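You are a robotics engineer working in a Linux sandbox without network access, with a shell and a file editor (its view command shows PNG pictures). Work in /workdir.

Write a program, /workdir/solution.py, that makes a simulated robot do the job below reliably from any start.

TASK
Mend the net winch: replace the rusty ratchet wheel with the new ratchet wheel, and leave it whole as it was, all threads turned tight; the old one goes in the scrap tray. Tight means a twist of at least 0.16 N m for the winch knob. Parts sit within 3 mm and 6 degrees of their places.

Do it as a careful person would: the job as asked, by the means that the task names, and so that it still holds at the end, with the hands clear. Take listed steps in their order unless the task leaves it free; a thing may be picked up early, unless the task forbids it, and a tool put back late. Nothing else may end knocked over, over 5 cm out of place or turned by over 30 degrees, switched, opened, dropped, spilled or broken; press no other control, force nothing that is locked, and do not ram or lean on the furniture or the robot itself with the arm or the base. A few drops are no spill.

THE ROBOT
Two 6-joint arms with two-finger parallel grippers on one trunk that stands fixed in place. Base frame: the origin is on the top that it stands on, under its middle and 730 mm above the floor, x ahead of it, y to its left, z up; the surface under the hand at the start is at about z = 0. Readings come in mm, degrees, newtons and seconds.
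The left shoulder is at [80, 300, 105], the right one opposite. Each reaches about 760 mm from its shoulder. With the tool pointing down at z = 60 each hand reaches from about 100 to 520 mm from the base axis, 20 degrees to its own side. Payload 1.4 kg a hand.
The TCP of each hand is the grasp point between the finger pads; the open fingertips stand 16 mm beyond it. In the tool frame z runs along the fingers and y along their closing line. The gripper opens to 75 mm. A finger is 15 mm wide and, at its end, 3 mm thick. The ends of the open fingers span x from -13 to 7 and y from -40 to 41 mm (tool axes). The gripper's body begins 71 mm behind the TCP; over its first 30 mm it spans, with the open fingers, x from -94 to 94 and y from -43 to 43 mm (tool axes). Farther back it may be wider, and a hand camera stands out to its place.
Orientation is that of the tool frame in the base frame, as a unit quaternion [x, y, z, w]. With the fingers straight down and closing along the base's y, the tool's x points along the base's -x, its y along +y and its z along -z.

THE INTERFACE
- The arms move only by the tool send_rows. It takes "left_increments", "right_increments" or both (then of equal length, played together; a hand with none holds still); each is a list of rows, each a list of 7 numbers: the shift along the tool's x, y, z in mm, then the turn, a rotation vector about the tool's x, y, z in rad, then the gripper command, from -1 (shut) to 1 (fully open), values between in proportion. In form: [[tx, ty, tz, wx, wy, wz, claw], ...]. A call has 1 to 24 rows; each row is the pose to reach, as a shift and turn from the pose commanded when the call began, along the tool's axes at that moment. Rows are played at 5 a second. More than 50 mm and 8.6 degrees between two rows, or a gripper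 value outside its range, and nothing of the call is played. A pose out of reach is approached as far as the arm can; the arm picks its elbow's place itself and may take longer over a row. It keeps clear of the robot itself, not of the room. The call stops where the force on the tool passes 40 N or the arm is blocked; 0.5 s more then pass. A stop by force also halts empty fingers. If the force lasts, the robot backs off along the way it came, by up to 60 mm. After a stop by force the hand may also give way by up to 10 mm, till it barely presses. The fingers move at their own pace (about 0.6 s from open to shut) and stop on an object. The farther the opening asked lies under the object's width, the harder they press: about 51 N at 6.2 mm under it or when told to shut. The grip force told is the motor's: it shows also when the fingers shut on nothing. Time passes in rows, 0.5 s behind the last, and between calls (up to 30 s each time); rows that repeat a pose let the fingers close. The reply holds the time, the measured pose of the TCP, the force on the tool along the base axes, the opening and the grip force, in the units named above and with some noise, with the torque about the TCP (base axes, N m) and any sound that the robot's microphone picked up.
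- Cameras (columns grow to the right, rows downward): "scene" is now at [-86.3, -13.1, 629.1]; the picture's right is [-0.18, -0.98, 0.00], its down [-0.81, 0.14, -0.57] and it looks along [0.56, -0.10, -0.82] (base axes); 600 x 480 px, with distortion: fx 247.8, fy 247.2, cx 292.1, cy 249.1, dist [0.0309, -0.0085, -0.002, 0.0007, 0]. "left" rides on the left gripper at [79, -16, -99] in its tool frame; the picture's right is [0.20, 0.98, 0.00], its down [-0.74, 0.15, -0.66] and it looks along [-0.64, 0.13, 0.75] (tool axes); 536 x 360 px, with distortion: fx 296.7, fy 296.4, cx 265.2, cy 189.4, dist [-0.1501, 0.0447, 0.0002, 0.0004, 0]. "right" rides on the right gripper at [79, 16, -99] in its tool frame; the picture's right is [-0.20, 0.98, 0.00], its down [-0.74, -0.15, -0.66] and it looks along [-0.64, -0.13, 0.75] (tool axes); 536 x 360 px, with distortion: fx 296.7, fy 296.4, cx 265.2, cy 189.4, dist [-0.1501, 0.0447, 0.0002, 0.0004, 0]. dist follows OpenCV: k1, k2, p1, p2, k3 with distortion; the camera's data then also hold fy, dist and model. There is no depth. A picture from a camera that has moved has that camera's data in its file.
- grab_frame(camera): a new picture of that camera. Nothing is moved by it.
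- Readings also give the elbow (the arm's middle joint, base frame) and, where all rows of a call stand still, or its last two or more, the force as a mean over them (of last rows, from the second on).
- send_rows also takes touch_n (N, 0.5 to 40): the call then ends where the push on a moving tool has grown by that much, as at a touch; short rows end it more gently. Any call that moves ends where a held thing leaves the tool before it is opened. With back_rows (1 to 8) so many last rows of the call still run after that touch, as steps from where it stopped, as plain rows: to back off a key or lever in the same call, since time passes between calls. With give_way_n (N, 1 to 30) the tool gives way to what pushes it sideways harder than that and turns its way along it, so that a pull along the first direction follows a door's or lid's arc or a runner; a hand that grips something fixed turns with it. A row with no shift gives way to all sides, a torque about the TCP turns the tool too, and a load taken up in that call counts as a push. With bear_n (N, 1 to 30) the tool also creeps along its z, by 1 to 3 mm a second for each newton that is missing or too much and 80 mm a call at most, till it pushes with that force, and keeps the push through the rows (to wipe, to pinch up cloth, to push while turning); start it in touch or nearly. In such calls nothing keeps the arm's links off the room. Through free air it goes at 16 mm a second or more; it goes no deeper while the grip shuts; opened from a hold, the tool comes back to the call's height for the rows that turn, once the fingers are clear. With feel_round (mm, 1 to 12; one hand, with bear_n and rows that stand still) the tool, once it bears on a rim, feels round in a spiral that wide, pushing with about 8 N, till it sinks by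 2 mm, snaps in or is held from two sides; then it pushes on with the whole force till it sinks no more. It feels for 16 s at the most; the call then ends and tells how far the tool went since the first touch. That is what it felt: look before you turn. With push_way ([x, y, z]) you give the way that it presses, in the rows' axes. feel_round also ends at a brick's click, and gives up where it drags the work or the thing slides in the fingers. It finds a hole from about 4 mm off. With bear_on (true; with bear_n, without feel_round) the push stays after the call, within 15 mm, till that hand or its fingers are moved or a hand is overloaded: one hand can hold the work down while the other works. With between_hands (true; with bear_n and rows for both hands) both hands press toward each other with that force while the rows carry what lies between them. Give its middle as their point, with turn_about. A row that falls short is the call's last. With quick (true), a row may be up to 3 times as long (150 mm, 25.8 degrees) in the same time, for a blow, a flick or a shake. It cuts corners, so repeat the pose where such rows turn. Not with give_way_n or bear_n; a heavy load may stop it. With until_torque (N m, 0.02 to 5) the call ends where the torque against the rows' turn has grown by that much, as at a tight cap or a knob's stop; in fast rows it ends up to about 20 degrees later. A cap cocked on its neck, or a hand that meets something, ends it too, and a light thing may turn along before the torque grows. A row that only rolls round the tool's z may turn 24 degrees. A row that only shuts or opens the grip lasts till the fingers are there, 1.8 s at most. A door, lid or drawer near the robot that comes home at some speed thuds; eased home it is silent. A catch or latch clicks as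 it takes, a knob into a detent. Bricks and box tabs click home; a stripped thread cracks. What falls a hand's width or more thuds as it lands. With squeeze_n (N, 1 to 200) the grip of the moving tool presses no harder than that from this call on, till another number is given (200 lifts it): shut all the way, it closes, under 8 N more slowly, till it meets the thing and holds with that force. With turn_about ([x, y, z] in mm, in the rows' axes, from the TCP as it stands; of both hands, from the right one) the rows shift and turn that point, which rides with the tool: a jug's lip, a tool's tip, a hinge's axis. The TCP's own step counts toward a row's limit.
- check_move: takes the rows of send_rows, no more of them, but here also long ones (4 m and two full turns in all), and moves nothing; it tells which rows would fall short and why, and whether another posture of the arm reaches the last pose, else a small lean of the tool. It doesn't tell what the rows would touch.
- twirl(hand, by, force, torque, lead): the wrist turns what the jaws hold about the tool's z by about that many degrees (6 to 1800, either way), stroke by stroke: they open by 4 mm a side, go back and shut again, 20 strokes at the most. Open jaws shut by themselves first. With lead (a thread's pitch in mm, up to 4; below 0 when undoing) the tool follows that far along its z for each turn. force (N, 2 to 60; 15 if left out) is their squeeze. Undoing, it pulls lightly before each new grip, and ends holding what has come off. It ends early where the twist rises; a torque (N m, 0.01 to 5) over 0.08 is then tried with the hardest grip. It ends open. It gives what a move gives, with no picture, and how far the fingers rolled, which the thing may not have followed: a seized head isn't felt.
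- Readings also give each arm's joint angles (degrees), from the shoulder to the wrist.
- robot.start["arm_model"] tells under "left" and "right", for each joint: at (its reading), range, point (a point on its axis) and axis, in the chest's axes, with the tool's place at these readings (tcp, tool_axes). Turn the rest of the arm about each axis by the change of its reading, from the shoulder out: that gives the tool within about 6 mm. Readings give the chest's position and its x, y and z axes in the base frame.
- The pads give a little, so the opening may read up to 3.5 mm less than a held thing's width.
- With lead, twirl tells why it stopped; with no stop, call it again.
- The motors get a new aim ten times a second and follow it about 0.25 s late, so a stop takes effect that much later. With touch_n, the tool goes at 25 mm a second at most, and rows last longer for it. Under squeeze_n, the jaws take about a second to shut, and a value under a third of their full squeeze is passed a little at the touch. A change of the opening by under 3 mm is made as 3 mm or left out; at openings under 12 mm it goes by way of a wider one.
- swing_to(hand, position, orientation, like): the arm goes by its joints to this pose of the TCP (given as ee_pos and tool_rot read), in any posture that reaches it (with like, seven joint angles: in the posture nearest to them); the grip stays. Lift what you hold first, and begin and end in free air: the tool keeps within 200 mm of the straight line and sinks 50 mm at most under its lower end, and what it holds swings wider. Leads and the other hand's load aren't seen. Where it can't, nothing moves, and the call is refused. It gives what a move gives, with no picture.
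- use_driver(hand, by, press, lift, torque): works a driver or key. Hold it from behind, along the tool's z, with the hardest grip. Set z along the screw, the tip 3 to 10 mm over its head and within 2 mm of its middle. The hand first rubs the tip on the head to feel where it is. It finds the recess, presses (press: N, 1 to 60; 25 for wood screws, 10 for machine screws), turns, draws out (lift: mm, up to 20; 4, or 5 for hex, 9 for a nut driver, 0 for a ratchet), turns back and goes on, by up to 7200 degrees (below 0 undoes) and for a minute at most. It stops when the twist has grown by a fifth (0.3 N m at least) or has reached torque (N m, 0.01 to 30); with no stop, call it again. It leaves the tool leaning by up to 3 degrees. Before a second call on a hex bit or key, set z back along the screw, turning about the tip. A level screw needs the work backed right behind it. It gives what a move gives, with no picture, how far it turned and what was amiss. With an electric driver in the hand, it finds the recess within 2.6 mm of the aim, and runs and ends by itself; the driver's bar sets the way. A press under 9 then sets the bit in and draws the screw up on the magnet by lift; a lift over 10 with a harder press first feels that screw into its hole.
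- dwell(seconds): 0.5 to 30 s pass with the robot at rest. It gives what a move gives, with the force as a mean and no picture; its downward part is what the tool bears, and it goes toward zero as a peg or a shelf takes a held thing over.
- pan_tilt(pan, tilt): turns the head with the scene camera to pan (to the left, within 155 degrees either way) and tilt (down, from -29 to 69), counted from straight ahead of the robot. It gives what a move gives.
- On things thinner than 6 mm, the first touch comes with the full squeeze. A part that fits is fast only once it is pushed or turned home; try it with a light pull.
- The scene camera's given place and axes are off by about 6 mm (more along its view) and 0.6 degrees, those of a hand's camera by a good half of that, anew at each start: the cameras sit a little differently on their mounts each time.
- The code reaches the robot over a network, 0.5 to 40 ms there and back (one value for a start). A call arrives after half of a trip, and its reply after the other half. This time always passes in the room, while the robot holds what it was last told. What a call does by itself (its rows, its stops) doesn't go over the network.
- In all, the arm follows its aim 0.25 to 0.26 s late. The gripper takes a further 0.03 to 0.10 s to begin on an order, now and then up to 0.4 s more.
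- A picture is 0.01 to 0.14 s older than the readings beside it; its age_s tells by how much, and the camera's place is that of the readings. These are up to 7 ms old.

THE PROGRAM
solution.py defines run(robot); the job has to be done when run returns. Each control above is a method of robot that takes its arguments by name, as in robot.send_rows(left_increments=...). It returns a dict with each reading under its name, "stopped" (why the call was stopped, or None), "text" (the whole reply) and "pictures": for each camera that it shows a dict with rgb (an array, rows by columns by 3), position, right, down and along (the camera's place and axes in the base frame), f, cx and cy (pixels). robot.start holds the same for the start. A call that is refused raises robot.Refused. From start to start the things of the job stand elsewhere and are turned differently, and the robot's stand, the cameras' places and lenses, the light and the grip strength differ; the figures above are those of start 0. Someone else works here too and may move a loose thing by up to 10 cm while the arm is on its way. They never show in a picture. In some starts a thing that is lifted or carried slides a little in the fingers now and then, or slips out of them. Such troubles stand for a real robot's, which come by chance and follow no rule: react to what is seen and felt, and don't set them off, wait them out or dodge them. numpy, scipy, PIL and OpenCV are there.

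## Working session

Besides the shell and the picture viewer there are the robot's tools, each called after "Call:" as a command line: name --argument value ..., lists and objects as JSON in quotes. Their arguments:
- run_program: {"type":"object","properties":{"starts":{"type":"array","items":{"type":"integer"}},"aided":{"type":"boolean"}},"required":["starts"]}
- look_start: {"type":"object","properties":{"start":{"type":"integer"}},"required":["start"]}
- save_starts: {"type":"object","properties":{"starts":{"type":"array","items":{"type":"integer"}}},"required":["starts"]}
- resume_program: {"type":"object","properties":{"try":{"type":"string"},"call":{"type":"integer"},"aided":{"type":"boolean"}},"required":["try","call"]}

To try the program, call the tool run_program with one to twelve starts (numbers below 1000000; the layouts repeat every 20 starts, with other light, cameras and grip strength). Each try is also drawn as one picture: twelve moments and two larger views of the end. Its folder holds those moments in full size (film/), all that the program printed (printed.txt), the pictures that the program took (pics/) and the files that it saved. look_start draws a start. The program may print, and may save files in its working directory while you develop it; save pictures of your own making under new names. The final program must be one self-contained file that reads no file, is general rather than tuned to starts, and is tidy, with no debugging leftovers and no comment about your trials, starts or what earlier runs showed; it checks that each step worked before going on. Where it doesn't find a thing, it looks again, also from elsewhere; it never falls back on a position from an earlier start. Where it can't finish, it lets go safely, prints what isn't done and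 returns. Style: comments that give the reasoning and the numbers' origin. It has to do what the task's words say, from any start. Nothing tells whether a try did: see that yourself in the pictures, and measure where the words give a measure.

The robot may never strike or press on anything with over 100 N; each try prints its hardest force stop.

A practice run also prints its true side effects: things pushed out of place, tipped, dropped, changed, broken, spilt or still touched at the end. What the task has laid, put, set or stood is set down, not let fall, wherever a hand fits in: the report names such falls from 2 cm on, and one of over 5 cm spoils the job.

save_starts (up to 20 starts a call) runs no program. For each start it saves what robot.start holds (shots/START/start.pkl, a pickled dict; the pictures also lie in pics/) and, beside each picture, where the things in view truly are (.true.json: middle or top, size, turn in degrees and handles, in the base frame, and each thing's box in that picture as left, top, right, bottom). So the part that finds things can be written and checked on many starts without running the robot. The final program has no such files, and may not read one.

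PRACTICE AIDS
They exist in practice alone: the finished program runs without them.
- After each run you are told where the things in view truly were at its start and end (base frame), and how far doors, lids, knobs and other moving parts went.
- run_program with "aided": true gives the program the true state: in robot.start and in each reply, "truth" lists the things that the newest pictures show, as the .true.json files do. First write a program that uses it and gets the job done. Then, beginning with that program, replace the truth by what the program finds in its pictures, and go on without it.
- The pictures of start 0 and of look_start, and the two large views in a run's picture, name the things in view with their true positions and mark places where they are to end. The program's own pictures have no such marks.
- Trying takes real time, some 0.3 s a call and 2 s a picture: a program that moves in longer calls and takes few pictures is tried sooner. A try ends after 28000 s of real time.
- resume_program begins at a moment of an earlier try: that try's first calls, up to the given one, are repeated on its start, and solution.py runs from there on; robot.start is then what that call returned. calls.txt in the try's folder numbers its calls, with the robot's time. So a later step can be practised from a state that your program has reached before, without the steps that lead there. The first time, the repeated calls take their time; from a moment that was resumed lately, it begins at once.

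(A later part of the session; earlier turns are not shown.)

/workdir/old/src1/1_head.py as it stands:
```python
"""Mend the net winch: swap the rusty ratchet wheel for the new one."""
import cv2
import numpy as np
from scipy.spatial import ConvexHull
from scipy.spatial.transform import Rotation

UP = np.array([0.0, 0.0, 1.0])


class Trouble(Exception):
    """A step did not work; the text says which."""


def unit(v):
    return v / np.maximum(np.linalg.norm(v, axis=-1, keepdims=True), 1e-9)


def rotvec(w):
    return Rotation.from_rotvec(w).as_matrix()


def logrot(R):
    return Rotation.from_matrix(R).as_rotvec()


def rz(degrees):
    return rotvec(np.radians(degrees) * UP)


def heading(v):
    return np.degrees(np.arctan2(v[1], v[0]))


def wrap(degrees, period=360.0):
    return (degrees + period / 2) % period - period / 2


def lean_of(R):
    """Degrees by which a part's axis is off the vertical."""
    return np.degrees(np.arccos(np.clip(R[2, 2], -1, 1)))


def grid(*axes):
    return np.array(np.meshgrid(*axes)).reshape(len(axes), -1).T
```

```bash
cd /workdir; ls; wc -l src/*; cat src/1_head.py src/4_arm.py
```

```text
__pycache__
dev
old
pics
runs
shots
solution.py
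src
start0
  102 src/1_head.py
  331 src/2_vision.py
  100 src/3_shapes.py
  299 src/4_arm.py
  279 src/5_bench.py
  192 src/6_plan.py
  470 src/7_job.py
 1773 total
"""Mend the net winch: swap the rusty ratchet wheel for the new one.

The winch is a stack on an upright shaft: ratchet wheel, drum, crank, knob. The knob is unscrewed and
put aside, the drum is lifted off with the crank riding on it, the wheels are swapped, and all goes
back in reverse. The bores have 0.6 mm of play and the arms' readings are several millimetres off, so
models of the parts are fitted to the hand cameras' pictures before each grasp and each fit.
Lengths are in mm, angles in degrees, forces in N.
"""
import cv2
import numpy as np
from scipy.linalg import block_diag
from scipy.spatial import ConvexHull
from scipy.spatial.distance import cdist
from scipy.spatial.transform import Rotation

UP = np.array([0.0, 0.0, 1.0])


class Trouble(Exception):
    """A step did not work; the text says which."""


class Slipped(Trouble):
    """A part has left the fingers."""


def unit(v):
    return v / np.maximum(np.linalg.norm(v, axis=-1, keepdims=True), 1e-9)


def rotvec(w):
    return Rotation.from_rotvec(w).as_matrix()


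def logrot(R):
    return Rotation.from_matrix(R).as_rotvec()


def rz(degrees):
    c, s = np.cos(np.radians(degrees)), np.sin(np.radians(degrees))
    return np.array([[c, -s, 0], [s, c, 0], [0, 0, 1]])


def ahead(degrees):
    return rz(degrees)[:, 0]


def heading(v):
    return np.degrees(np.arctan2(v[1], v[0]))


def wrap(degrees, period=360.0):
    return (degrees + period / 2) % period - period / 2


def lean_of(R):
    """Degrees by which a part's axis is off the vertical."""
    return np.degrees(np.arccos(np.clip(R[2, 2], -1, 1)))


def apart(a, b):
    """Level distance between points."""
    return np.linalg.norm((a - b)[..., :2], axis=-1)


def grid(*axes):
    return np.array(np.meshgrid(*axes)).reshape(len(axes), -1).T


def square(reach, step):
    """Level shifts on a grid round zero."""
    axis = np.arange(-(reach // step), reach // step + 1) * step
    return grid(axis, axis, [0.0])


def doubt(mm, degrees):
    """Covariance of a pose from the expected size of its errors, single numbers or one per axis."""
    return np.diag(np.r_[np.ones(3) * mm, np.ones(3) * np.radians(degrees)] ** 2)


class Pose:
    """A place and axes, in the base frame or riding on another pose."""

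    def __init__(self, p=(0, 0, 0), R=np.eye(3), parent=None):
        self.p, self.R, self.parent = np.array(p, float), np.array(R, float), parent

    def world(self):
        if self.parent is None:
            return self.p, self.R
        p, R = self.parent.world()
        return p + R @ self.p, R @ self.R

    def chain(self):
        return [self] + (self.parent.chain() if self.parent else [])

    def ride_on(self, parent):
        """Change the parent and stay in place."""
        p, R = self.world()
        origin, axes = parent.world() if parent else (np.zeros(3), np.eye(3))
        self.p, self.R, self.parent = (p - origin) @ axes, axes.T @ R, parent


# ---------------------------------------------------------------- the arms

JOINTS = [0, 1, 3, 4, 5, 6]  # of the seven readings, the third is a dummy
# Measured on free moves: degrees by which each joint trails its aim, and N mm it takes per radian of that.
FRICTION = np.array([0.35, 0.65, 0.7, 0.75, 0.5, 0.55])
STIFFNESS = np.array([80.0, 80, 80, 10, 10, 10]) * 1000
# Expected errors of the readings: the joints' zeros, their bending (degrees per 100 mm of lever), a shift
# of the whole arm against the bench as the scene camera saw it, and a shift of the tool on the wrist.
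ERRORS = np.array([1.5, 1.2, 1.5, 4, 2.5, 2.5, 0, 0.1, 0.15, 0.5, 0.5, 0, 9, 9, 5, 1.5, 1.5, 2])
# What may change from look to look through the joints' play.
DRIFT = np.array([0.08, 0.1, 0.1, 0.25, 0.25, 0.25, 0, 0, 0, 0, 0, 0, 0.3, 0.3, 0.3, 0, 0, 0])


def pointing(yaw, tilt):
    """Tool axes with the fingers tilted outward along a heading and closing level."""
    return rz(yaw) @ rotvec([0, np.radians(180 - tilt), 0])


class Kinematics:
    """The arm as its readings have it."""

    def __init__(self, start, side):
        model = {key: np.array(value) for key, value in start['arm_model'][side].items()}
        chest, axes = np.array(start['chest position']), np.array(start['chest axes'])
        self.at, self.limits = model['at'][JOINTS], model['range'][JOINTS]
        self.points, self.axes = chest + model['point'][JOINTS] @ axes, unit(model['axis'][JOINTS] @ axes)
        self.tcp, self.R = chest + model['tcp'] @ axes, Rotation.from_matrix((model['tool_axes'] @ axes).T).as_matrix()

    def chain(self, q):
        """A point on each joint's axis, those axes, and the tool's place and axes."""
        R, t, points, axes = np.eye(3), np.zeros(3), [], []
        for point, axis, turn in zip(self.points, self.axes, rotvec(self.axes * np.radians(q - self.at)[:, None])):
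            points.append(R @ point + t)
            axes.append(R @ axis)
            t, R = t + R @ (point - turn @ point), R @ turn
        return np.array(points), np.array(axes), R @ self.tcp + t, R @ self.R

    def forward(self, q):
        """Tool place, tool axes and the Jacobian (per radian)."""
        points, axes, p, R = self.chain(q)
        return p, R, np.vstack([np.cross(axes, p - points).T, axes.T])

    def inverse(self, p, R, q):
        """Joint angles near q for a tool pose, and the Jacobian there; None if there are none."""
        scale = np.array([1, 1, 1, 200, 200, 200])
        for _ in range(20):
            p1, R1, J = self.forward(q)
            error, A = scale * np.r_[p - p1, logrot(R @ R1.T)], scale[:, None] * J
            if np.linalg.norm(error) < 0.02:
                return q, J
            step = np.linalg.solve(A.T @ A + 4 * np.eye(6), A.T @ error)
            q = q + np.degrees(step * min(1, 0.5 / np.abs(step).max()))
        return None

    def margin(self, q):
        return min((q - self.limits[:, 0]).min(), (self.limits[:, 1] - q).min())


class Hand:
    """An arm, moved by joint aims. Poses given to it are true ones: a Kalman filter learns from each look
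    how the readings err, and the aims lead by the joints' friction and by the sag under a load."""

    def __init__(self, robot, side):
        self.robot, self.side, self.mirror = robot, side, 1 if side == 'right' else -1
        self.kin = Kinematics(robot.start, side)
        self.errors, self.looks = np.zeros(len(ERRORS)), 0
        self.sag, self.drag, self.way = np.zeros(6), FRICTION.copy(), np.zeros(6)
        self.claw, self.load, self.tool = 1.0, None, Pose()
        self.read(robot.start)
        self.aim, self.home = self.q.copy(), self.q.copy()
        # Degrees at the joints come with only millimetres at the fingertips: a shift of the arm offsets them.
        mix = np.eye(len(ERRORS))
        mix[12:15, :12] = -self.sensitivity()[:3, :12]
        self.unsure = mix @ np.diag(ERRORS ** 2) @ mix.T
        self.camera = camera_pose(robot.start['pictures'][side])
        self.camera.ride_on(self.tool)
        self.told_mount, self.told_axes = self.camera.p, self.camera.R
        self.find_camera(View(robot.start['pictures'][side], self.camera))

    def find_camera(self, view):
        """The camera sits some millimetres off its told place; the outline of the fingers shows by how much."""
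        steps = np.arange(-12, 12.1, 1.5)
        shifts = grid(steps, steps, 1.4 * steps)
        scores = search(view, [self.body], [self.body], shifts @ self.camera.world()[1].T, px=10)
        self.camera.p = self.camera.p - self.camera.R @ shifts[scores.argmax()]
        fit([(view, self.body)], [self.body], {self.camera: doubt(5, 0.2)}, reaches=(6, 4, 3))

    def true_pose(self, q):
        e = self.errors
        lever = self.kin.forward(q + e[:6])[2][2] / 100
        p, R, J = self.kin.forward(q + e[:6] + e[6:12] * lever)
        return p + e[12:15] + R @ e[15:], R, J

    def solve(self, tip, R, near=None, margin=3.0):
        """Joint readings that truly put the fingertips there, so many degrees from their ends; or None."""
        e = self.errors
        if near is None:
            roll = wrap(self.bearing(tip) - heading(R[:, 1]) + 90)
            near = self.home + [self.mirror * self.bearing(tip), -20, 30, -20, 0, self.mirror * roll]
        found = self.kin.inverse(tip - R @ (TIP + e[15:]) - e[12:15], R, near + e[:6])
        if found is not None:
            q = found[0] - e[:6] - e[6:12] * found[1][2] / 100
            if self.kin.margin(q) >= margin:
                return q
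        return None

    def read(self, reply):
        self.opening, self.torque = reply[self.side + '_opening'], np.array(reply[self.side + '_wrist_torque'])
        self.force, self.q = np.array(reply[self.side + '_force']), np.array(reply[self.side + '_joint angles'])[JOINTS]
        self.body = Body(hand_shape(self.opening, self.mirror), self.tool)
        self.refine(np.array(reply[self.side + '_ee_pos']), Rotation.from_quat(reply[self.side + '_tool_rot']).as_matrix())

    def refine(self, p, R):
        """The tool's pose is told more finely than the joint angles."""
        exact = self.kin.inverse(p, R, self.q)
        self.q = self.q if exact is None else exact[0]
        self.update()

    def update(self):
        self.tool.p, self.tool.R, self.J = self.true_pose(self.q)

    def sensitivity(self):
        """How the true tool pose changes with each of the errors."""
        J = np.radians(self.J)
        return np.hstack([J, J * self.J[2] / 100, np.eye(6, 3), np.eye(6, 3) @ self.tool.R])

    def before_look(self):
        """Covariance of the tool's pose as it is known without the coming picture."""
        self.unsure = self.unsure + np.diag(DRIFT ** 2)
        H = self.sensitivity()
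        return H @ self.unsure @ H.T

    def after_look(self, covariance):
        """Learn from the tool pose that a fit has left behind."""
        p, R, H = self.tool.p, self.tool.R, self.sensitivity()
        before = H @ self.unsure @ H.T
        gain = self.unsure @ H.T @ np.linalg.inv(before)
        for _ in range(3):
            p1, R1, _ = self.true_pose(self.q)
            self.errors = self.errors + gain @ np.r_[p - p1, logrot(R @ R1.T)]
        self.unsure = self.unsure - gain @ (before - covariance) @ gain.T
        self.looks += 1

    def links(self):
        """Upper arm and forearm as rods, which hide things from the cameras."""
        points, rods = self.kin.chain(self.q)[0], []
        for a, b, radius in ((points[0] * [1, 1, 0], points[1], 50), (points[1], points[2], 42),
                             (points[2], points[3], 62), (points[3], points[5], 45)):
            z = unit(b - a)
            x = unit(np.cross(z, [0.3, 1, 0.2]))
            rod = Round(radius, -20, np.linalg.norm(b - a) + 30, 'steel', weight=0)
            rods.append(Body([rod], Pose(a, np.c_[x, np.cross(z, x), z])))
        return rods

    def balls(self, q, load=np.zeros((0, 4))):
        """Middles and radii of balls round the hand, its load and the forearm at these joint readings."""
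        p, R, _ = self.true_pose(q)
        balls = np.vstack([hand_balls(self.opening if len(load) else 75, self.mirror), load])
        joints = self.kin.chain(q)[0]
        return np.vstack([balls[:, :3] @ R.T + p, np.linspace(joints[2], joints[3], 4)]), np.r_[balls[:, 3], [55] * 4]

    def distance(self, p):
        return apart(p, self.kin.points[0])

    def bearing(self, p):
        return heading(p - self.kin.points[0])

    def tip(self):
        return self.tool.p + self.tool.R @ TIP

    def carrying_to(self, p, yaw):
        """Fingertip place and tool axes that stand the load upright with its foot at p."""
        R = rz(yaw) @ self.load.pose.R.T
        return p + R @ (TIP - self.load.pose.p), R

    def line(self, *stops, pace=25.0, start=None):
        """Joint path on straight lines through the stops (fingertip place, tool axes), pace mm a row."""
        path = [self.q if start is None else start]
        p0, R0, _ = self.true_pose(path[0])
        p0 = p0 + R0 @ TIP
        for p1, R1 in stops:
            w = logrot(R0.T @ R1)
            n = int(max(np.linalg.norm(p1 - p0) / pace, np.degrees(np.linalg.norm(w)) / min(7.0, pace / 2))) + 1
            for k in np.arange(1, n + 1) / n:
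                path.append(self.solve(p0 + k * (p1 - p0), R0 @ rotvec(k * w), path[-1], margin=0))
                if path[-1] is None:
                    raise Trouble(f'the {self.side} hand cannot reach {np.round(p1)}')
            p0, R0 = p1, R1
        return path[1:]

    def rows(self, steps):
        p0, R0, _ = self.kin.forward(self.aim)
        poses = [(*self.kin.forward(q)[:2], claw) for q, claw in steps]
        return {self.side + '_increments': [np.r_[(p - p0) @ R0, logrot(R0.T @ R), c].tolist() for p, R, c in poses]}

    def allows(self, path):
        """Whether the robot would follow this path without meeting itself."""
        some = path[::-(len(path) // 24 + 1)][::-1]
        try:
            return 'short' not in self.robot.check_move(**self.rows([(q, self.claw) for q in some]))['text']
        except self.robot.Refused:
            return False

    def send(self, aims, claws=None, **options):
        """Play joint aims as rows, split up where they pass a row's limits; False if the robot stopped them."""
        limit, steps, last = 2.9 if options.get('quick') else 0.97, [], self.aim
        for aim, claw in zip(aims, claws or [self.claw] * len(aims)):
            aim = np.clip(aim, self.kin.limits[:, 0] + 0.3, self.kin.limits[:, 1] - 0.3)
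            (p0, R0, _), (p1, R1, _) = self.kin.forward(last), self.kin.forward(aim)
            size = max(np.linalg.norm(p1 - p0) / 50, np.degrees(np.linalg.norm(logrot(R0.T @ R1))) / 8.6)
            steps += [(q, claw) for q in np.linspace(last, aim, int(size / limit) + 2)[1:]]
            last = aim
        for first in range(0, len(steps), 24):
            reply = self.robot.send_rows(**self.rows(steps[first:first + 24]), **options)
            self.aim, self.claw = steps[first:first + 24][-1]
            self.read(reply)
            if reply['stopped'] or any('out of reach' in key for key in reply):
                self.aim, self.way = self.q.copy(), np.zeros(6)
                return False
        return True

    def strain(self, q, push):
        """Degrees by which the aims must lie beyond q to carry the load and push with that force."""
        _, R, J = self.kin.forward(q + self.errors[:6])
        wrench = np.r_[push, np.cross(R @ TIP, push)].astype(float)
        if self.load:
            lift, pose = self.load.weight * UP, self.load.pose
            wrench += np.r_[lift, np.cross(R @ (pose.p + pose.R @ self.load.centre), lift)]
        return self.sag + np.degrees(J.T @ wrench / STIFFNESS)

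    def lead(self, path, push=(0, 0, 0), start=None):
        """Aims that run ahead of the path by each joint's friction."""
        aims, turned = [], self.q if start is None else start
        for q in path:
            moved = np.abs(q - turned) > 0.1
            self.way, turned = np.where(moved, np.sign(q - turned), self.way), np.where(moved, q, turned)
            aims.append(q + self.strain(q, push) + self.way * self.drag)
        return aims

    def follow(self, path, free=True, push=(0, 0, 0), **options):
        """Run along a joint path. In free air, what it misses the end by trims the sag and the friction."""
        before, aims = self.q, self.lead(path, push)
        done = self.send(aims + aims[-1:], **options)
        if done and free:
            miss = np.clip(path[-1] - self.q, -1.5, 1.5) * (np.abs(self.q - before) > 0.4)
            self.sag = self.sag + 0.35 * miss
            self.drag = np.clip(self.drag + 0.15 * self.way * miss, 0.5 * FRICTION, 2 * FRICTION)
        return done

    def move(self, *stops, pace=25.0, **options):
        return self.follow(self.line(*stops, pace=pace), **options)

    def nudge(self, tip, R, point=TIP):
        """One small step that brings a point of the tool closer to where that pose has it.

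        A joint that starts to move jumps by some 0.15 degrees, so of all choices of joints to move
        the one is taken that is likely to end best. Sideways errors count most.
        """
        p, R1, J = self.true_pose(self.q)
        J[:3] += np.cross(J[3:].T, R1 @ point).T
        scale = np.array([1, 1, 0.4, 30, 30, 25])
        error = scale * np.r_[tip + R @ (point - TIP) - p - R1 @ point, logrot(R @ R1.T)]
        J, choices = np.radians(J) * scale[:, None], []
        for use in grid(*[(False, True)] * 6)[1:]:
            step = np.zeros(6)
            step[use] = np.linalg.lstsq(J[:, use], error, rcond=None)[0]
            choices.append((np.sum((error - J @ step) ** 2) + np.sum((0.15 * J[:, use]) ** 2), step))
        step = min(choices, key=lambda choice: choice[0])[1]
        way = np.sign(step)
        fresh = self.q + step + self.strain(self.q, (0, 0, 0)) + way * self.drag
        further = np.where(way == self.way, self.aim + 0.7 * step, fresh)
        aim = np.where(way == 0, self.aim, way * np.maximum(way * fresh, way * further))
        self.way = np.where(way == 0, self.way, way)
        self.send([aim, aim])

    def relax(self, claw=None):
        """Aim at where the arm is, so that it neither pushes nor springs away; then work the fingers."""
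        self.way, aim = np.zeros(6), self.q + self.strain(self.q, (0, 0, 0))
        self.send([aim] * 3, [self.claw, self.claw, self.claw if claw is None else claw])

    def check_hold(self):
        if self.load and self.opening < self.load.width - 4:
            raise Slipped(f'the {self.load.name} has slipped from the {self.side} hand')

    def set_opening(self, mm, **options):
        self.send([self.aim], [claw_for(mm)], **options)

    def picture(self):
        pic = self.robot.grab_frame(camera=self.side)['pictures'][self.side]
        told = camera_pose(pic)  # newer than the last readings: the arm creeps on a little
        R = told.R @ self.told_axes.T
        self.refine(told.p - R @ self.told_mount, R)
        return View(pic, self.camera)


def claw_for(opening):
    return float(np.clip(opening / 37.5 - 1, -1, 1))
```

```bash
cd /workdir; cat src/2_vision.py src/3_shapes.py
```

```text
# ---------------------------------------------------------------- solids, and fitting them to pictures

# Typical picture colours. Only the direction of the step between two of them is used, so light and
# colour cast matter little. Bare steel mirrors its surroundings and has no colour to expect.
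COLOURS = dict(blue=(58, 82, 135), board=(112, 124, 122), wood=(205, 165, 115), rust=(112, 74, 58),
               black=(45, 45, 45), strap=(165, 163, 150), red=(185, 45, 38), finger=(56, 54, 52),
               screw=(95, 95, 95), brass=(120, 100, 50), bright=(150, 150, 152), steel=None)

# A solid tells where rays hit it, and gives points on the edges that an eye may see: each with the
# edge's direction and the outward side. Its weight is the trust in those edges; 0 only hides others.


def along(a, b, step):
    m = max(1, int(np.linalg.norm(b - a) / step))
    return a + np.outer((np.arange(m) + 0.5) / m, b - a), np.tile(unit(b - a), (m, 1))


def nonzero(x):
    return np.where(np.abs(x) < 1e-9, 1e-9, x)


class Round:
    """An upright cylinder, or with r1 a cone; rims tells whether its lower and upper rim show."""

    def __init__(self, r, z0, z1, colour, at=(0, 0), r1=None, weight=1.0, rims=(1, 1)):
        self.r0, self.r1, self.z0, self.z1 = r, r if r1 is None else r1, z0, z1
        self.colour, self.at, self.weight, self.rims = colour, np.array([*at, 0.0]), weight, rims
        self.slope = (self.r1 - self.r0) / (z1 - z0)
        self.centre = self.at + [0, 0, (z0 + z1) / 2]
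        self.size = np.hypot(max(self.r0, self.r1), (z1 - z0) / 2)

    def hit(self, o, d):
        o, k = o - self.at, self.slope
        r = self.r0 + k * (o[2] - self.z0)
        a = d[:, 0] ** 2 + d[:, 1] ** 2 - (k * d[:, 2]) ** 2
        b = d[:, :2] @ o[:2] - r * k * d[:, 2]
        disc = b * b - a * (o[:2] @ o[:2] - r * r)
        t = (-b - np.sqrt(np.maximum(disc, 0))) / nonzero(a)
        z = o[2] + t * d[:, 2]
        best = np.where((disc > 0) & (t > 0) & (z >= self.z0) & (z <= self.z1), t, np.inf)
        for z, r in ((self.z0, self.r0), (self.z1, self.r1)):
            t = (z - o[2]) / nonzero(d[:, 2])
            inside = (t > 0) & (np.linalg.norm(o[:2] + t[:, None] * d[:, :2], axis=1) <= r)
            best = np.where(inside, np.minimum(t, best), best)
        return best

    def edges(self, eye, step):
        out, e, k = [], eye - self.at, self.slope
        for z, r, shows in zip((self.z0, self.z1), (self.r0, self.r1), self.rims):
            if shows:
                a = np.linspace(0, 2 * np.pi, max(12, int(2 * np.pi * r / step)), endpoint=False)
                n = np.c_[np.cos(a), np.sin(a), 0 * a]
                out.append((self.at + r * n + z * UP, np.cross(UP, n), n))
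        c = (self.r0 + k * (e[2] - self.z0)) / max(np.hypot(e[0], e[1]), 1e-6)
        if self.z1 - self.z0 > 2.5 and abs(c) < 1:
            for side in (-1, 1):
                n = ahead(heading(e) + side * np.degrees(np.arccos(c)))
                P, T = along(self.at + self.r0 * n + self.z0 * UP, self.at + self.r1 * n + self.z1 * UP, step)
                out.append((P, T, np.tile(n, (len(P), 1))))
        return out


class Prism:
    """An upright prism on an anticlockwise outline; with a fillet its edges show only in outline."""

    def __init__(self, corners, z0, z1, colour, weight=1.0, fillet=0.0, rims=(1, 1)):
        self.a = np.array(corners, float)
        self.e = np.roll(self.a, -1, 0) - self.a
        self.n = unit(np.c_[self.e[:, 1], -self.e[:, 0], 0 * self.e[:, 0]])
        self.z0, self.z1, self.colour, self.weight, self.fillet, self.rims = z0, z1, colour, weight, fillet, rims
        self.centre = np.r_[self.a.mean(0), (z0 + z1) / 2]
        self.size = np.hypot(np.linalg.norm(self.a - self.centre[:2], axis=1).max(), (z1 - z0) / 2)

    def hit(self, o, d):
        rel = self.a - o[:2]
        den = nonzero(np.outer(d[:, 0], self.e[:, 1]) - np.outer(d[:, 1], self.e[:, 0]))
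        t = (rel[:, 0] * self.e[:, 1] - rel[:, 1] * self.e[:, 0]) / den
        u = (np.outer(d[:, 1], rel[:, 0]) - np.outer(d[:, 0], rel[:, 1])) / den
        crosses = (u >= 0) & (u < 1)
        z = o[2] + t * d[:, 2:]
        best = np.where(crosses & (t > 0) & (z >= self.z0) & (z <= self.z1), t, np.inf).min(1)
        for z in (self.z0, self.z1):
            tz = (z - o[2]) / nonzero(d[:, 2])
            inside = (tz > 0) & ((crosses & (t > tz[:, None])).sum(1) % 2 == 1)
            best = np.where(inside, np.minimum(tz, best), best)
        return best

    def edges(self, eye, step):
        out = []
        for i, (a, e, n) in enumerate(zip(self.a, self.e, self.n)):
            facing = (eye[:2] - a) @ n[:2] > 0
            for z, up, shows in zip((self.z0, self.z1), (-1, 1), self.rims):
                outline = facing != ((eye[2] - z) * up > 0)
                if shows and (outline or facing and not self.fillet):
                    P, T = along(np.r_[a, z], np.r_[a + e, z], step)
                    if self.fillet:
                        m = unit(np.cross(T, P - eye))
                        P = P + self.fillet * (m * np.sign(m @ (n + up * UP))[:, None] - n - up * UP)
                    out.append((P, T, np.tile(n, (len(P), 1))))
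            if self.z1 - self.z0 > 4 and not self.fillet:
                P, T = along(np.r_[a, self.z0], np.r_[a, self.z1], step)
                out.append((P, T, np.tile(unit(n + self.n[i - 1]), (len(P), 1))))
        return out


class Hull:
    """The convex hull of some corners, of which only the outline shows."""

    def __init__(self, corners, colour, weight=1.0):
        self.v, self.colour, self.weight = np.array(corners, float), colour, weight
        self.hull = ConvexHull(self.v)
        self.centre = self.v.mean(0)
        self.size = np.linalg.norm(self.v - self.centre, axis=1).max()

    def hit(self, o, d):
        eq = self.hull.equations
        den = nonzero(d @ eq[:, :3].T)
        t = -(eq[:, :3] @ o + eq[:, 3]) / den
        near, far = np.where(den < 0, t, -np.inf).max(1), np.where(den > 0, t, np.inf).min(1)
        return np.where((near < far) & (near > 0), near, np.inf)

    def edges(self, eye, step):
        eq, out = self.hull.equations, []
        seen = eq[:, :3] @ eye + eq[:, 3] > 0
        for i in np.flatnonzero(seen):
            for k, j in enumerate(self.hull.neighbors[i]):
                if not seen[j]:
                    P, T = along(*self.v[np.delete(self.hull.simplices[i], k)], step)
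                    out.append((P, T, np.tile(unit(eq[i, :3] + eq[j, :3]), (len(P), 1))))
        return out


class Body:
    def __init__(self, solids, pose, name=''):
        self.solids, self.pose, self.name = solids, pose, name

    def at(self):
        return self.pose.world()[0]

    def yaw(self):
        return heading(self.pose.world()[1][:, 0])


def cast(bodies, eye, d):
    """Distance along each ray to the first solid, and that solid's number."""
    best, which, k = np.full(len(d), np.inf), np.full(len(d), -1), 0
    for body in bodies:
        p, R = body.pose.world()
        o, local = (eye - p) @ R, d @ R
        for s in body.solids:
            c = s.centre - o
            near = np.flatnonzero(c @ c - np.maximum(local @ c, 0) ** 2 <= s.size ** 2)
            if len(near):
                t = s.hit(o, local[near])
                closer = t < best[near]
                best[near[closer]], which[near[closer]] = t[closer], k
            k += 1
    return best, which


def camera_pose(pic):
    axes = np.c_[pic['right'], pic['down'], pic['along']]
    return Pose(pic['position'], Rotation.from_matrix(axes).as_matrix())


class View:
    """A picture and the pose of its camera."""

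    def __init__(self, pic, pose):
        self.pic, self.pose, self.f = pic, pose, pic['f']
        self.rgb = cv2.GaussianBlur(pic['rgb'].astype(np.float32), (0, 0), 0.6)
        self.h, self.w = self.rgb.shape[:2]

    def eye(self):
        return self.pose.world()[0]

    def project(self, X):
        p, R = self.pose.world()
        c = (X - p) @ R
        z = np.maximum(c[..., 2], 1e-3)
        x, y = np.clip(c[..., 0] / z, -2, 2), np.clip(c[..., 1] / z, -2, 2)
        k1, k2, p1, p2, k3 = self.pic.get('dist', np.zeros(5))
        r2 = x * x + y * y
        g = 1 + r2 * (k1 + r2 * (k2 + r2 * k3))
        u, v = x * g + 2 * p1 * x * y + p2 * (r2 + 2 * x * x), y * g + p1 * (r2 + 2 * y * y) + 2 * p2 * x * y
        return np.stack([self.pic['cx'] + self.f * u, self.pic['cy'] + self.pic.get('fy', self.f) * v], -1)

    def inside(self, uv, margin=3):
        return np.all((uv >= margin) & (uv < np.array([self.w, self.h]) - margin), axis=-1)

    def sample(self, uv):
        flat = uv.reshape(len(uv), -1, 2).astype(np.float32)
        colours = cv2.remap(self.rgb, flat, None, cv2.INTER_LINEAR, borderMode=cv2.BORDER_REPLICATE)
        return colours.reshape(*uv.shape[:-1], 3)


def tone(logstep):
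    """A step in log colour with most of its brightness taken out, since shadows change that."""
    return logstep - 0.6 * logstep.mean(-1, keepdims=True)


class Edges:
    """The points of a body's edges that a view can see, some px pixels apart."""

    def __init__(self, view, body, scene, px=4.0):
        self.view, self.body = view, body
        eye, (p, R) = view.eye(), body.pose.world()
        local = (eye - p) @ R
        solids = [s for b in scene for s in b.solids]
        first = sum(len(b.solids) for b in scene[:scene.index(body)])
        pieces = [(*e, np.full(len(e[0]), first + k)) for k, s in enumerate(body.solids) if s.weight
                  for e in s.edges(local, px * np.linalg.norm(local - s.centre) / view.f)]
        P, T, N, own = (np.concatenate(x) for x in zip(*pieces))
        keep = view.inside(view.project(P @ R.T + p))
        P, T, N, own = P[keep], T[keep], N[keep], own[keep]
        X = P @ R.T + p
        dist = np.linalg.norm(X - eye, axis=1)
        across = np.cross(T @ R.T, unit(X - eye))
        M = unit(across) * (dist / view.f)[:, None]  # one pixel across the edge
        # Three rays a point: is it hidden, and what lies on either side of it?
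        t, which = cast(scene, eye, unit(np.vstack([X + 0.3 * N @ R.T, X + 1.5 * M, X - 1.5 * M]) - eye))
        _, plus, minus = which.reshape(3, -1)
        keep = (t[:len(X)] > dist - 1.2) & ((plus == own) | (minus == own)) & (np.linalg.norm(across, axis=1) > 0.25)
        logs = np.log(np.array([COLOURS[s.colour] or (np.nan,) * 3 for s in solids] + [(np.nan,) * 3]) + 10.0)
        step = tone(logs[plus] - logs[minus])
        size = np.linalg.norm(step, axis=1)
        # Between like colours an edge shows only on shiny metal.
        keep &= ~(size < 0.1) | np.array([s.colour in ('steel', 'bright') for s in solids])[own]
        self.known, self.step = (size >= 0.1)[keep], np.nan_to_num(unit(step))[keep]
        self.weight = (np.array([s.weight for s in solids])[own] * np.where(size < 0.1, 0.5, 1))[keep]
        self.P, self.T, self.M = P[keep], T[keep], (M @ R)[keep]

    def placed(self):
        p, R = self.body.pose.world()
        return self.P @ R.T + p, self.M @ R.T, self.T @ R.T

    def strength(self, step, colour):
        """How well colour steps (per pixel, across the edge) match the expected ones: 0 to 1."""
        g = tone(step / (colour + 10))
        size = np.linalg.norm(g, axis=-1) + 1e-6
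        match = np.maximum((g * self.step[:, None]).sum(-1), 0) / size
        # Steps of 3.5 % a pixel stand clear of the cameras' grain.
        return size ** 2 / (size ** 2 + 0.035 ** 2) * np.where(self.known[:, None], match ** 2, 0.6)

    def measure(self, reach):
        """Look so many pixels across every edge point for the three likeliest colour steps."""
        X, M, T = self.placed()
        uv = self.view.project(X)
        across, lengthwise = self.view.project(X + M) - uv, unit(self.view.project(X + 0.1 * T) - uv)
        s = np.arange(-reach - 1.5, reach + 1.6, 0.5)
        at = uv[:, None] + s[:, None] * across[:, None]
        profile = sum(self.view.sample(at + k * lengthwise[:, None]) for k in (-1.3, 0, 1.3)) / 3
        step = (profile[:, 4:] + profile[:, 3:-1] - profile[:, 1:-3] - profile[:, :-4]) / 3
        score = self.strength(step, profile[:, 2:-2]) * self.view.inside(at[:, 2:-2], 1)
        size = np.linalg.norm(step, axis=-1)
        a, b, c = size[:, :-2], size[:, 1:-1], size[:, 2:]
        score = score[:, 1:-1] * ((b > a) & (b >= c))
        where = s[3:-3] + 0.25 * (a - c) / np.minimum(a - 2 * b + c, -1e-6)  # the top of a parabola
        top = np.argsort(-score, axis=1)[:, :3]
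        self.score = np.take_along_axis(score, top, 1)
        self.where = np.where(self.score > 0, np.take_along_axis(where, top, 1), 0)
        p, R = self.view.pose.world()
        self.X0, self.M0 = (X - p) @ R, M @ R / (M * M).sum(1, keepdims=True)

    def offsets(self):
        """Pixels from the model's edges, as the poses now stand, to the steps found; points; pixels per mm."""
        p, R = self.view.pose.world()
        X = self.placed()[0]
        c = (X - p) @ R
        depth = np.linalg.norm(c, axis=1) / np.linalg.norm(self.X0, axis=1)
        return self.where - (((c - self.X0) * self.M0).sum(1) / depth)[:, None], X, self.M0 @ R.T / depth[:, None]

    def support(self):
        """For each point, how surely the picture has its edge within a pixel."""
        return (self.score * np.exp(-0.5 * self.offsets()[0] ** 2)).max(1)


def fit(targets, scene, free, reaches=(8, 5, 3), expected=None):
    """Move the free poses till the edges of the targets [(view, body)] lie on the pictures' colour steps.

    free gives each pose's covariance round where it is expected (by default where it stands).
    Returns the edges and the poses' covariances after the fit.
    """
    poses = list(free)
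    expected = [(expected or {}).get(q, (q.p, q.R)) for q in poses]
    prior = np.linalg.inv(block_diag(*free.values()))
    for reach in reaches:
        sets = [e for e in (Edges(view, body, scene) for view, body in targets) if len(e.P)]
        for e in sets:
            e.measure(reach)
        # Gauss-Newton; each point leans on the steps near it, and ever nearer ones as the fit closes in.
        for width in np.geomspace(reach / 2, max(reach / 4.5, 0.7), 6):
            H = prior.copy()
            g = prior @ np.concatenate([np.r_[p - q.p, logrot(R @ q.R.T)] for q, (p, R) in zip(poses, expected)])
            for e in sets:
                r, X, M = e.offsets()
                w = e.score * np.exp(-0.5 * (r / width) ** 2)
                w = w / (w.sum(1, keepdims=True) + 0.25) * e.weight[:, None] / (2.0 * width) ** 2
                J = np.zeros((len(X), len(poses), 6))
                for sign, chain in ((1, e.body.pose.chain()), (-1, e.view.pose.chain())):
                    for q in filter(free.__contains__, chain):
                        axes = q.parent.world()[1] if q.parent else np.eye(3)
                        J[:, poses.index(q)] += sign * np.c_[M @ axes, np.cross(X - q.world()[0], M) @ axes]
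                J = J.reshape(len(X), -1)
                H += J.T @ (J * w.sum(1)[:, None])
                g += J.T @ (w * r).sum(1)
            for q, d in zip(poses, np.linalg.solve(H, g).reshape(-1, 6)):
                q.p, q.R = q.p + d[:3], rotvec(d[3:]) @ q.R
    C = np.linalg.inv(H)
    return sets, {q: C[6 * k:6 * k + 6, 6 * k:6 * k + 6] for k, q in enumerate(poses)}


def support(sets, *bodies):
    """Mean support of those bodies' edges; a body that is barely in view gets little."""
    found = [e.support() for e in sets if e.body in bodies]
    return sum(s.sum() for s in found) / max(sum(len(s) for s in found), 25)


def search(view, bodies, scene, shifts, px=6.0, width=1.5):
    """For each shift of the bodies, how well their edges meet colour steps that wide in pixels."""
    total, weight = np.zeros(len(shifts)), 1e-9
    for e in (Edges(view, body, scene, px) for body in bodies):
        if len(e.P):
            X, M, _ = e.placed()
            a, b = (view.project((X + side * width * M)[:, None] + shifts) for side in (-1, 1))
            ca, cb = view.sample(a), view.sample(b)
            total += e.weight @ (e.strength((cb - ca) / 3, (ca + cb) / 2) * view.inside(a))
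            weight += e.weight.sum()
    return total / weight


# ---------------------------------------------------------------- the things of the job

# All sizes were measured by fitting these shapes to pictures from several sides.
BOARD_TOP, TRAY_FLOOR, SHAFT_TOP = 11.0, 4.0, 131.0
TIP = np.array([0.5, 0.0, 16.0])  # between the fingertips, in the tool frame


def rect(x0, x1, y0, y1):
    return [(x0, y0), (x1, y0), (x1, y1), (x0, y1)]


def plate_shape():
    """Origin under the shaft, x towards the pawl: plate, feet, screws, pawl and shaft."""
    pawl = [(52.5, -35.4), (65.5, -36.4), (66.7, 1.4), (59.5, 12.8)]
    return [Prism(rect(-60, 100, -50, 50), 21, 26.4, 'blue', fillet=1.5, rims=(0, 1)),
            *[Prism(rect(-58, 98, y - 6, y + 6), BOARD_TOP, 21, 'blue', weight=0) for y in (-42, 42)],
            *[Round(4.7, 26.4, 27.3, 'screw', (x, y), rims=(0, 1)) for x in (-50, 90) for y in (-40, 40)],
            Prism(pawl, 40.5, 40.8, 'bright', weight=0.5, rims=(0, 1)),
            Round(5.0, 26.4, SHAFT_TOP, 'steel')]


def tray_shape():
    corners = [rz(90 * k) @ ((half - 11) * np.array([1, 1, 0]) + 11 * ahead(a)) + z * UP
               for half, z in ((61.2, 0), (62.5, 28)) for k in range(4) for a in (0, 30, 60, 90)]
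    return [Hull(corners, 'red')]


def wheel_shape(disc, hub):
    """Sixteen saw teeth, the square hub and the dark mouth of its bore."""
    teeth = [r * ahead(22.5 * k + 1.2)[:2] for k in range(16) for r in (34.5, 40.0)]
    return [Prism(teeth, 0, 6, disc), Prism(rect(-10.5, 10.5, -10.5, 10.5), 6, 20.8, hub),
            Round(5.6, 20.8, 20.9, 'black', rims=(0, 1))]


def drum_shape():
    return [Round(27.5, 0, 6, 'black'), Round(26.85, 6, 49.7, 'strap', rims=(1, 0)), Round(27.5, 49.7, 54.4, 'black')]


def crank_shape():
    arm = [(20, -9), *[(83.5, 0) + 9 * ahead(a)[:2] for a in range(-90, 91, 30)], (20, 9)]
    return [Round(22.9, 0, 20, 'steel'), Prism(arm, 0, 4.6, 'steel'),
            Round(5.5, 4.6, 29.4, 'red', (83.5, 0), 10.6, rims=(1, 0)),
            Round(10.6, 29.4, 41.4, 'red', (83.5, 0), 9.05, rims=(0, 1))]


def knob_shape():
    return [Round(17.45, 1.2, 13.9, 'black'), Round(6.8, 13.9, 14.1, 'brass', rims=(0, 1))]


# Sections of the two finger wedges: tool z, then x of the near and far side, y of the inner and outer.
FINGERS = (((16.0, 7.0, -5.0, -0.6, 2.9), (-8.6, 7.1, -25.9, 0.9, 7.0),
            (-52.3, 7.4, -62.9, 3.5, 25.4), (-61, 7.4, -70.3, 4.0, 25.8)),
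           ((16.8, 5.9, -6.5, 0.1, 3.4), (-5.7, 5.6, -24.6, 0.4, 7.0),
            (-46.9, 4.9, -57.9, 1.0, 24.0), (-61, 4.7, -69.2, 1.2, 24.7)))


def hand_shape(opening, mirror):
    """Rail and motor, which only hide things, and the fingers; the left hand mirrors the right."""
    solids = [Prism(rect(-50, 12, -95, 95), -85, -61, 'finger', weight=0),
              Round(36, -190, -85, 'finger', (-12, 0), weight=0)]
    for sections, way in zip(FINGERS, (mirror, -mirror)):
        rings = [[(x, way * (opening / 2 + y), z) for x in (near, far) for y in (inner, outer)]
                 for z, near, far, inner, outer in sections]
        solids += [Hull(rings[0] + rings[1], 'finger'), Hull(rings[1] + rings[2] + rings[3], 'finger')]
    return solids


def hand_balls(opening, mirror):
    """Balls (x, y, z, radius) that wrap the fingers, the rail, the motor and the camera."""
    fingers = [(x, side * (opening / 2 + y), z, r) for side in (-1, 1)
               for x, y, z, r in ((0, 1, 11, 8), (-7, 3, -5, 16), (-18, 7, -28, 25), (-45, 12, -55, 26))]
    rail = [(-15, y, -78, 30) for y in (-72, -36, 0, 36, 72)]
    return np.array(fingers + rail + [(-8, 0, -125, 42), (-8, 0, -180, 45), (86, 16 * mirror, -104, 30)])


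class Part(Body):
    """A thing that can be moved, with what the job needs to know of it.

    seat: height of its foot on the shaft.   bore: height of its bore's mouth above its foot.
    width: across the grip.   low: height of the fingers' lowest corner above its foot.
    depth: how far above the fingertips the pads should bear.   tilts: of the tool, best first.
    period: the turn after which it looks the same, 0 if it is round.
    weight, centre: what the arm has to carry, and where; measured from the arm's sag.
    """

    def __init__(self, name, solids, radius, period, seat=0.0, bore=0.0, width=0.0, low=0.0, depth=0.0, tilts=(),
                 weight=0.0, centre=(0, 0, 0)):
        super().__init__(solids, Pose(), name)
        self.radius, self.period, self.seat, self.bore = radius, period, seat, bore
        self.width, self.low, self.depth, self.tilts = width, low, depth, tilts
        self.weight, self.centre = weight, np.array(centre, float)
        self.place = None  # None while not found, else 'winch', 'hand' or 'loose'
        # Points on its edges as seen from above, for keeping clear of it.
        self.points = np.vstack([e[0] for s in solids for e in s.edges(np.array([1.0, 2.0, 5000.0]), 14)])

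    def cloud(self):
        p, R = self.pose.world()
        return self.points @ R.T + p
```

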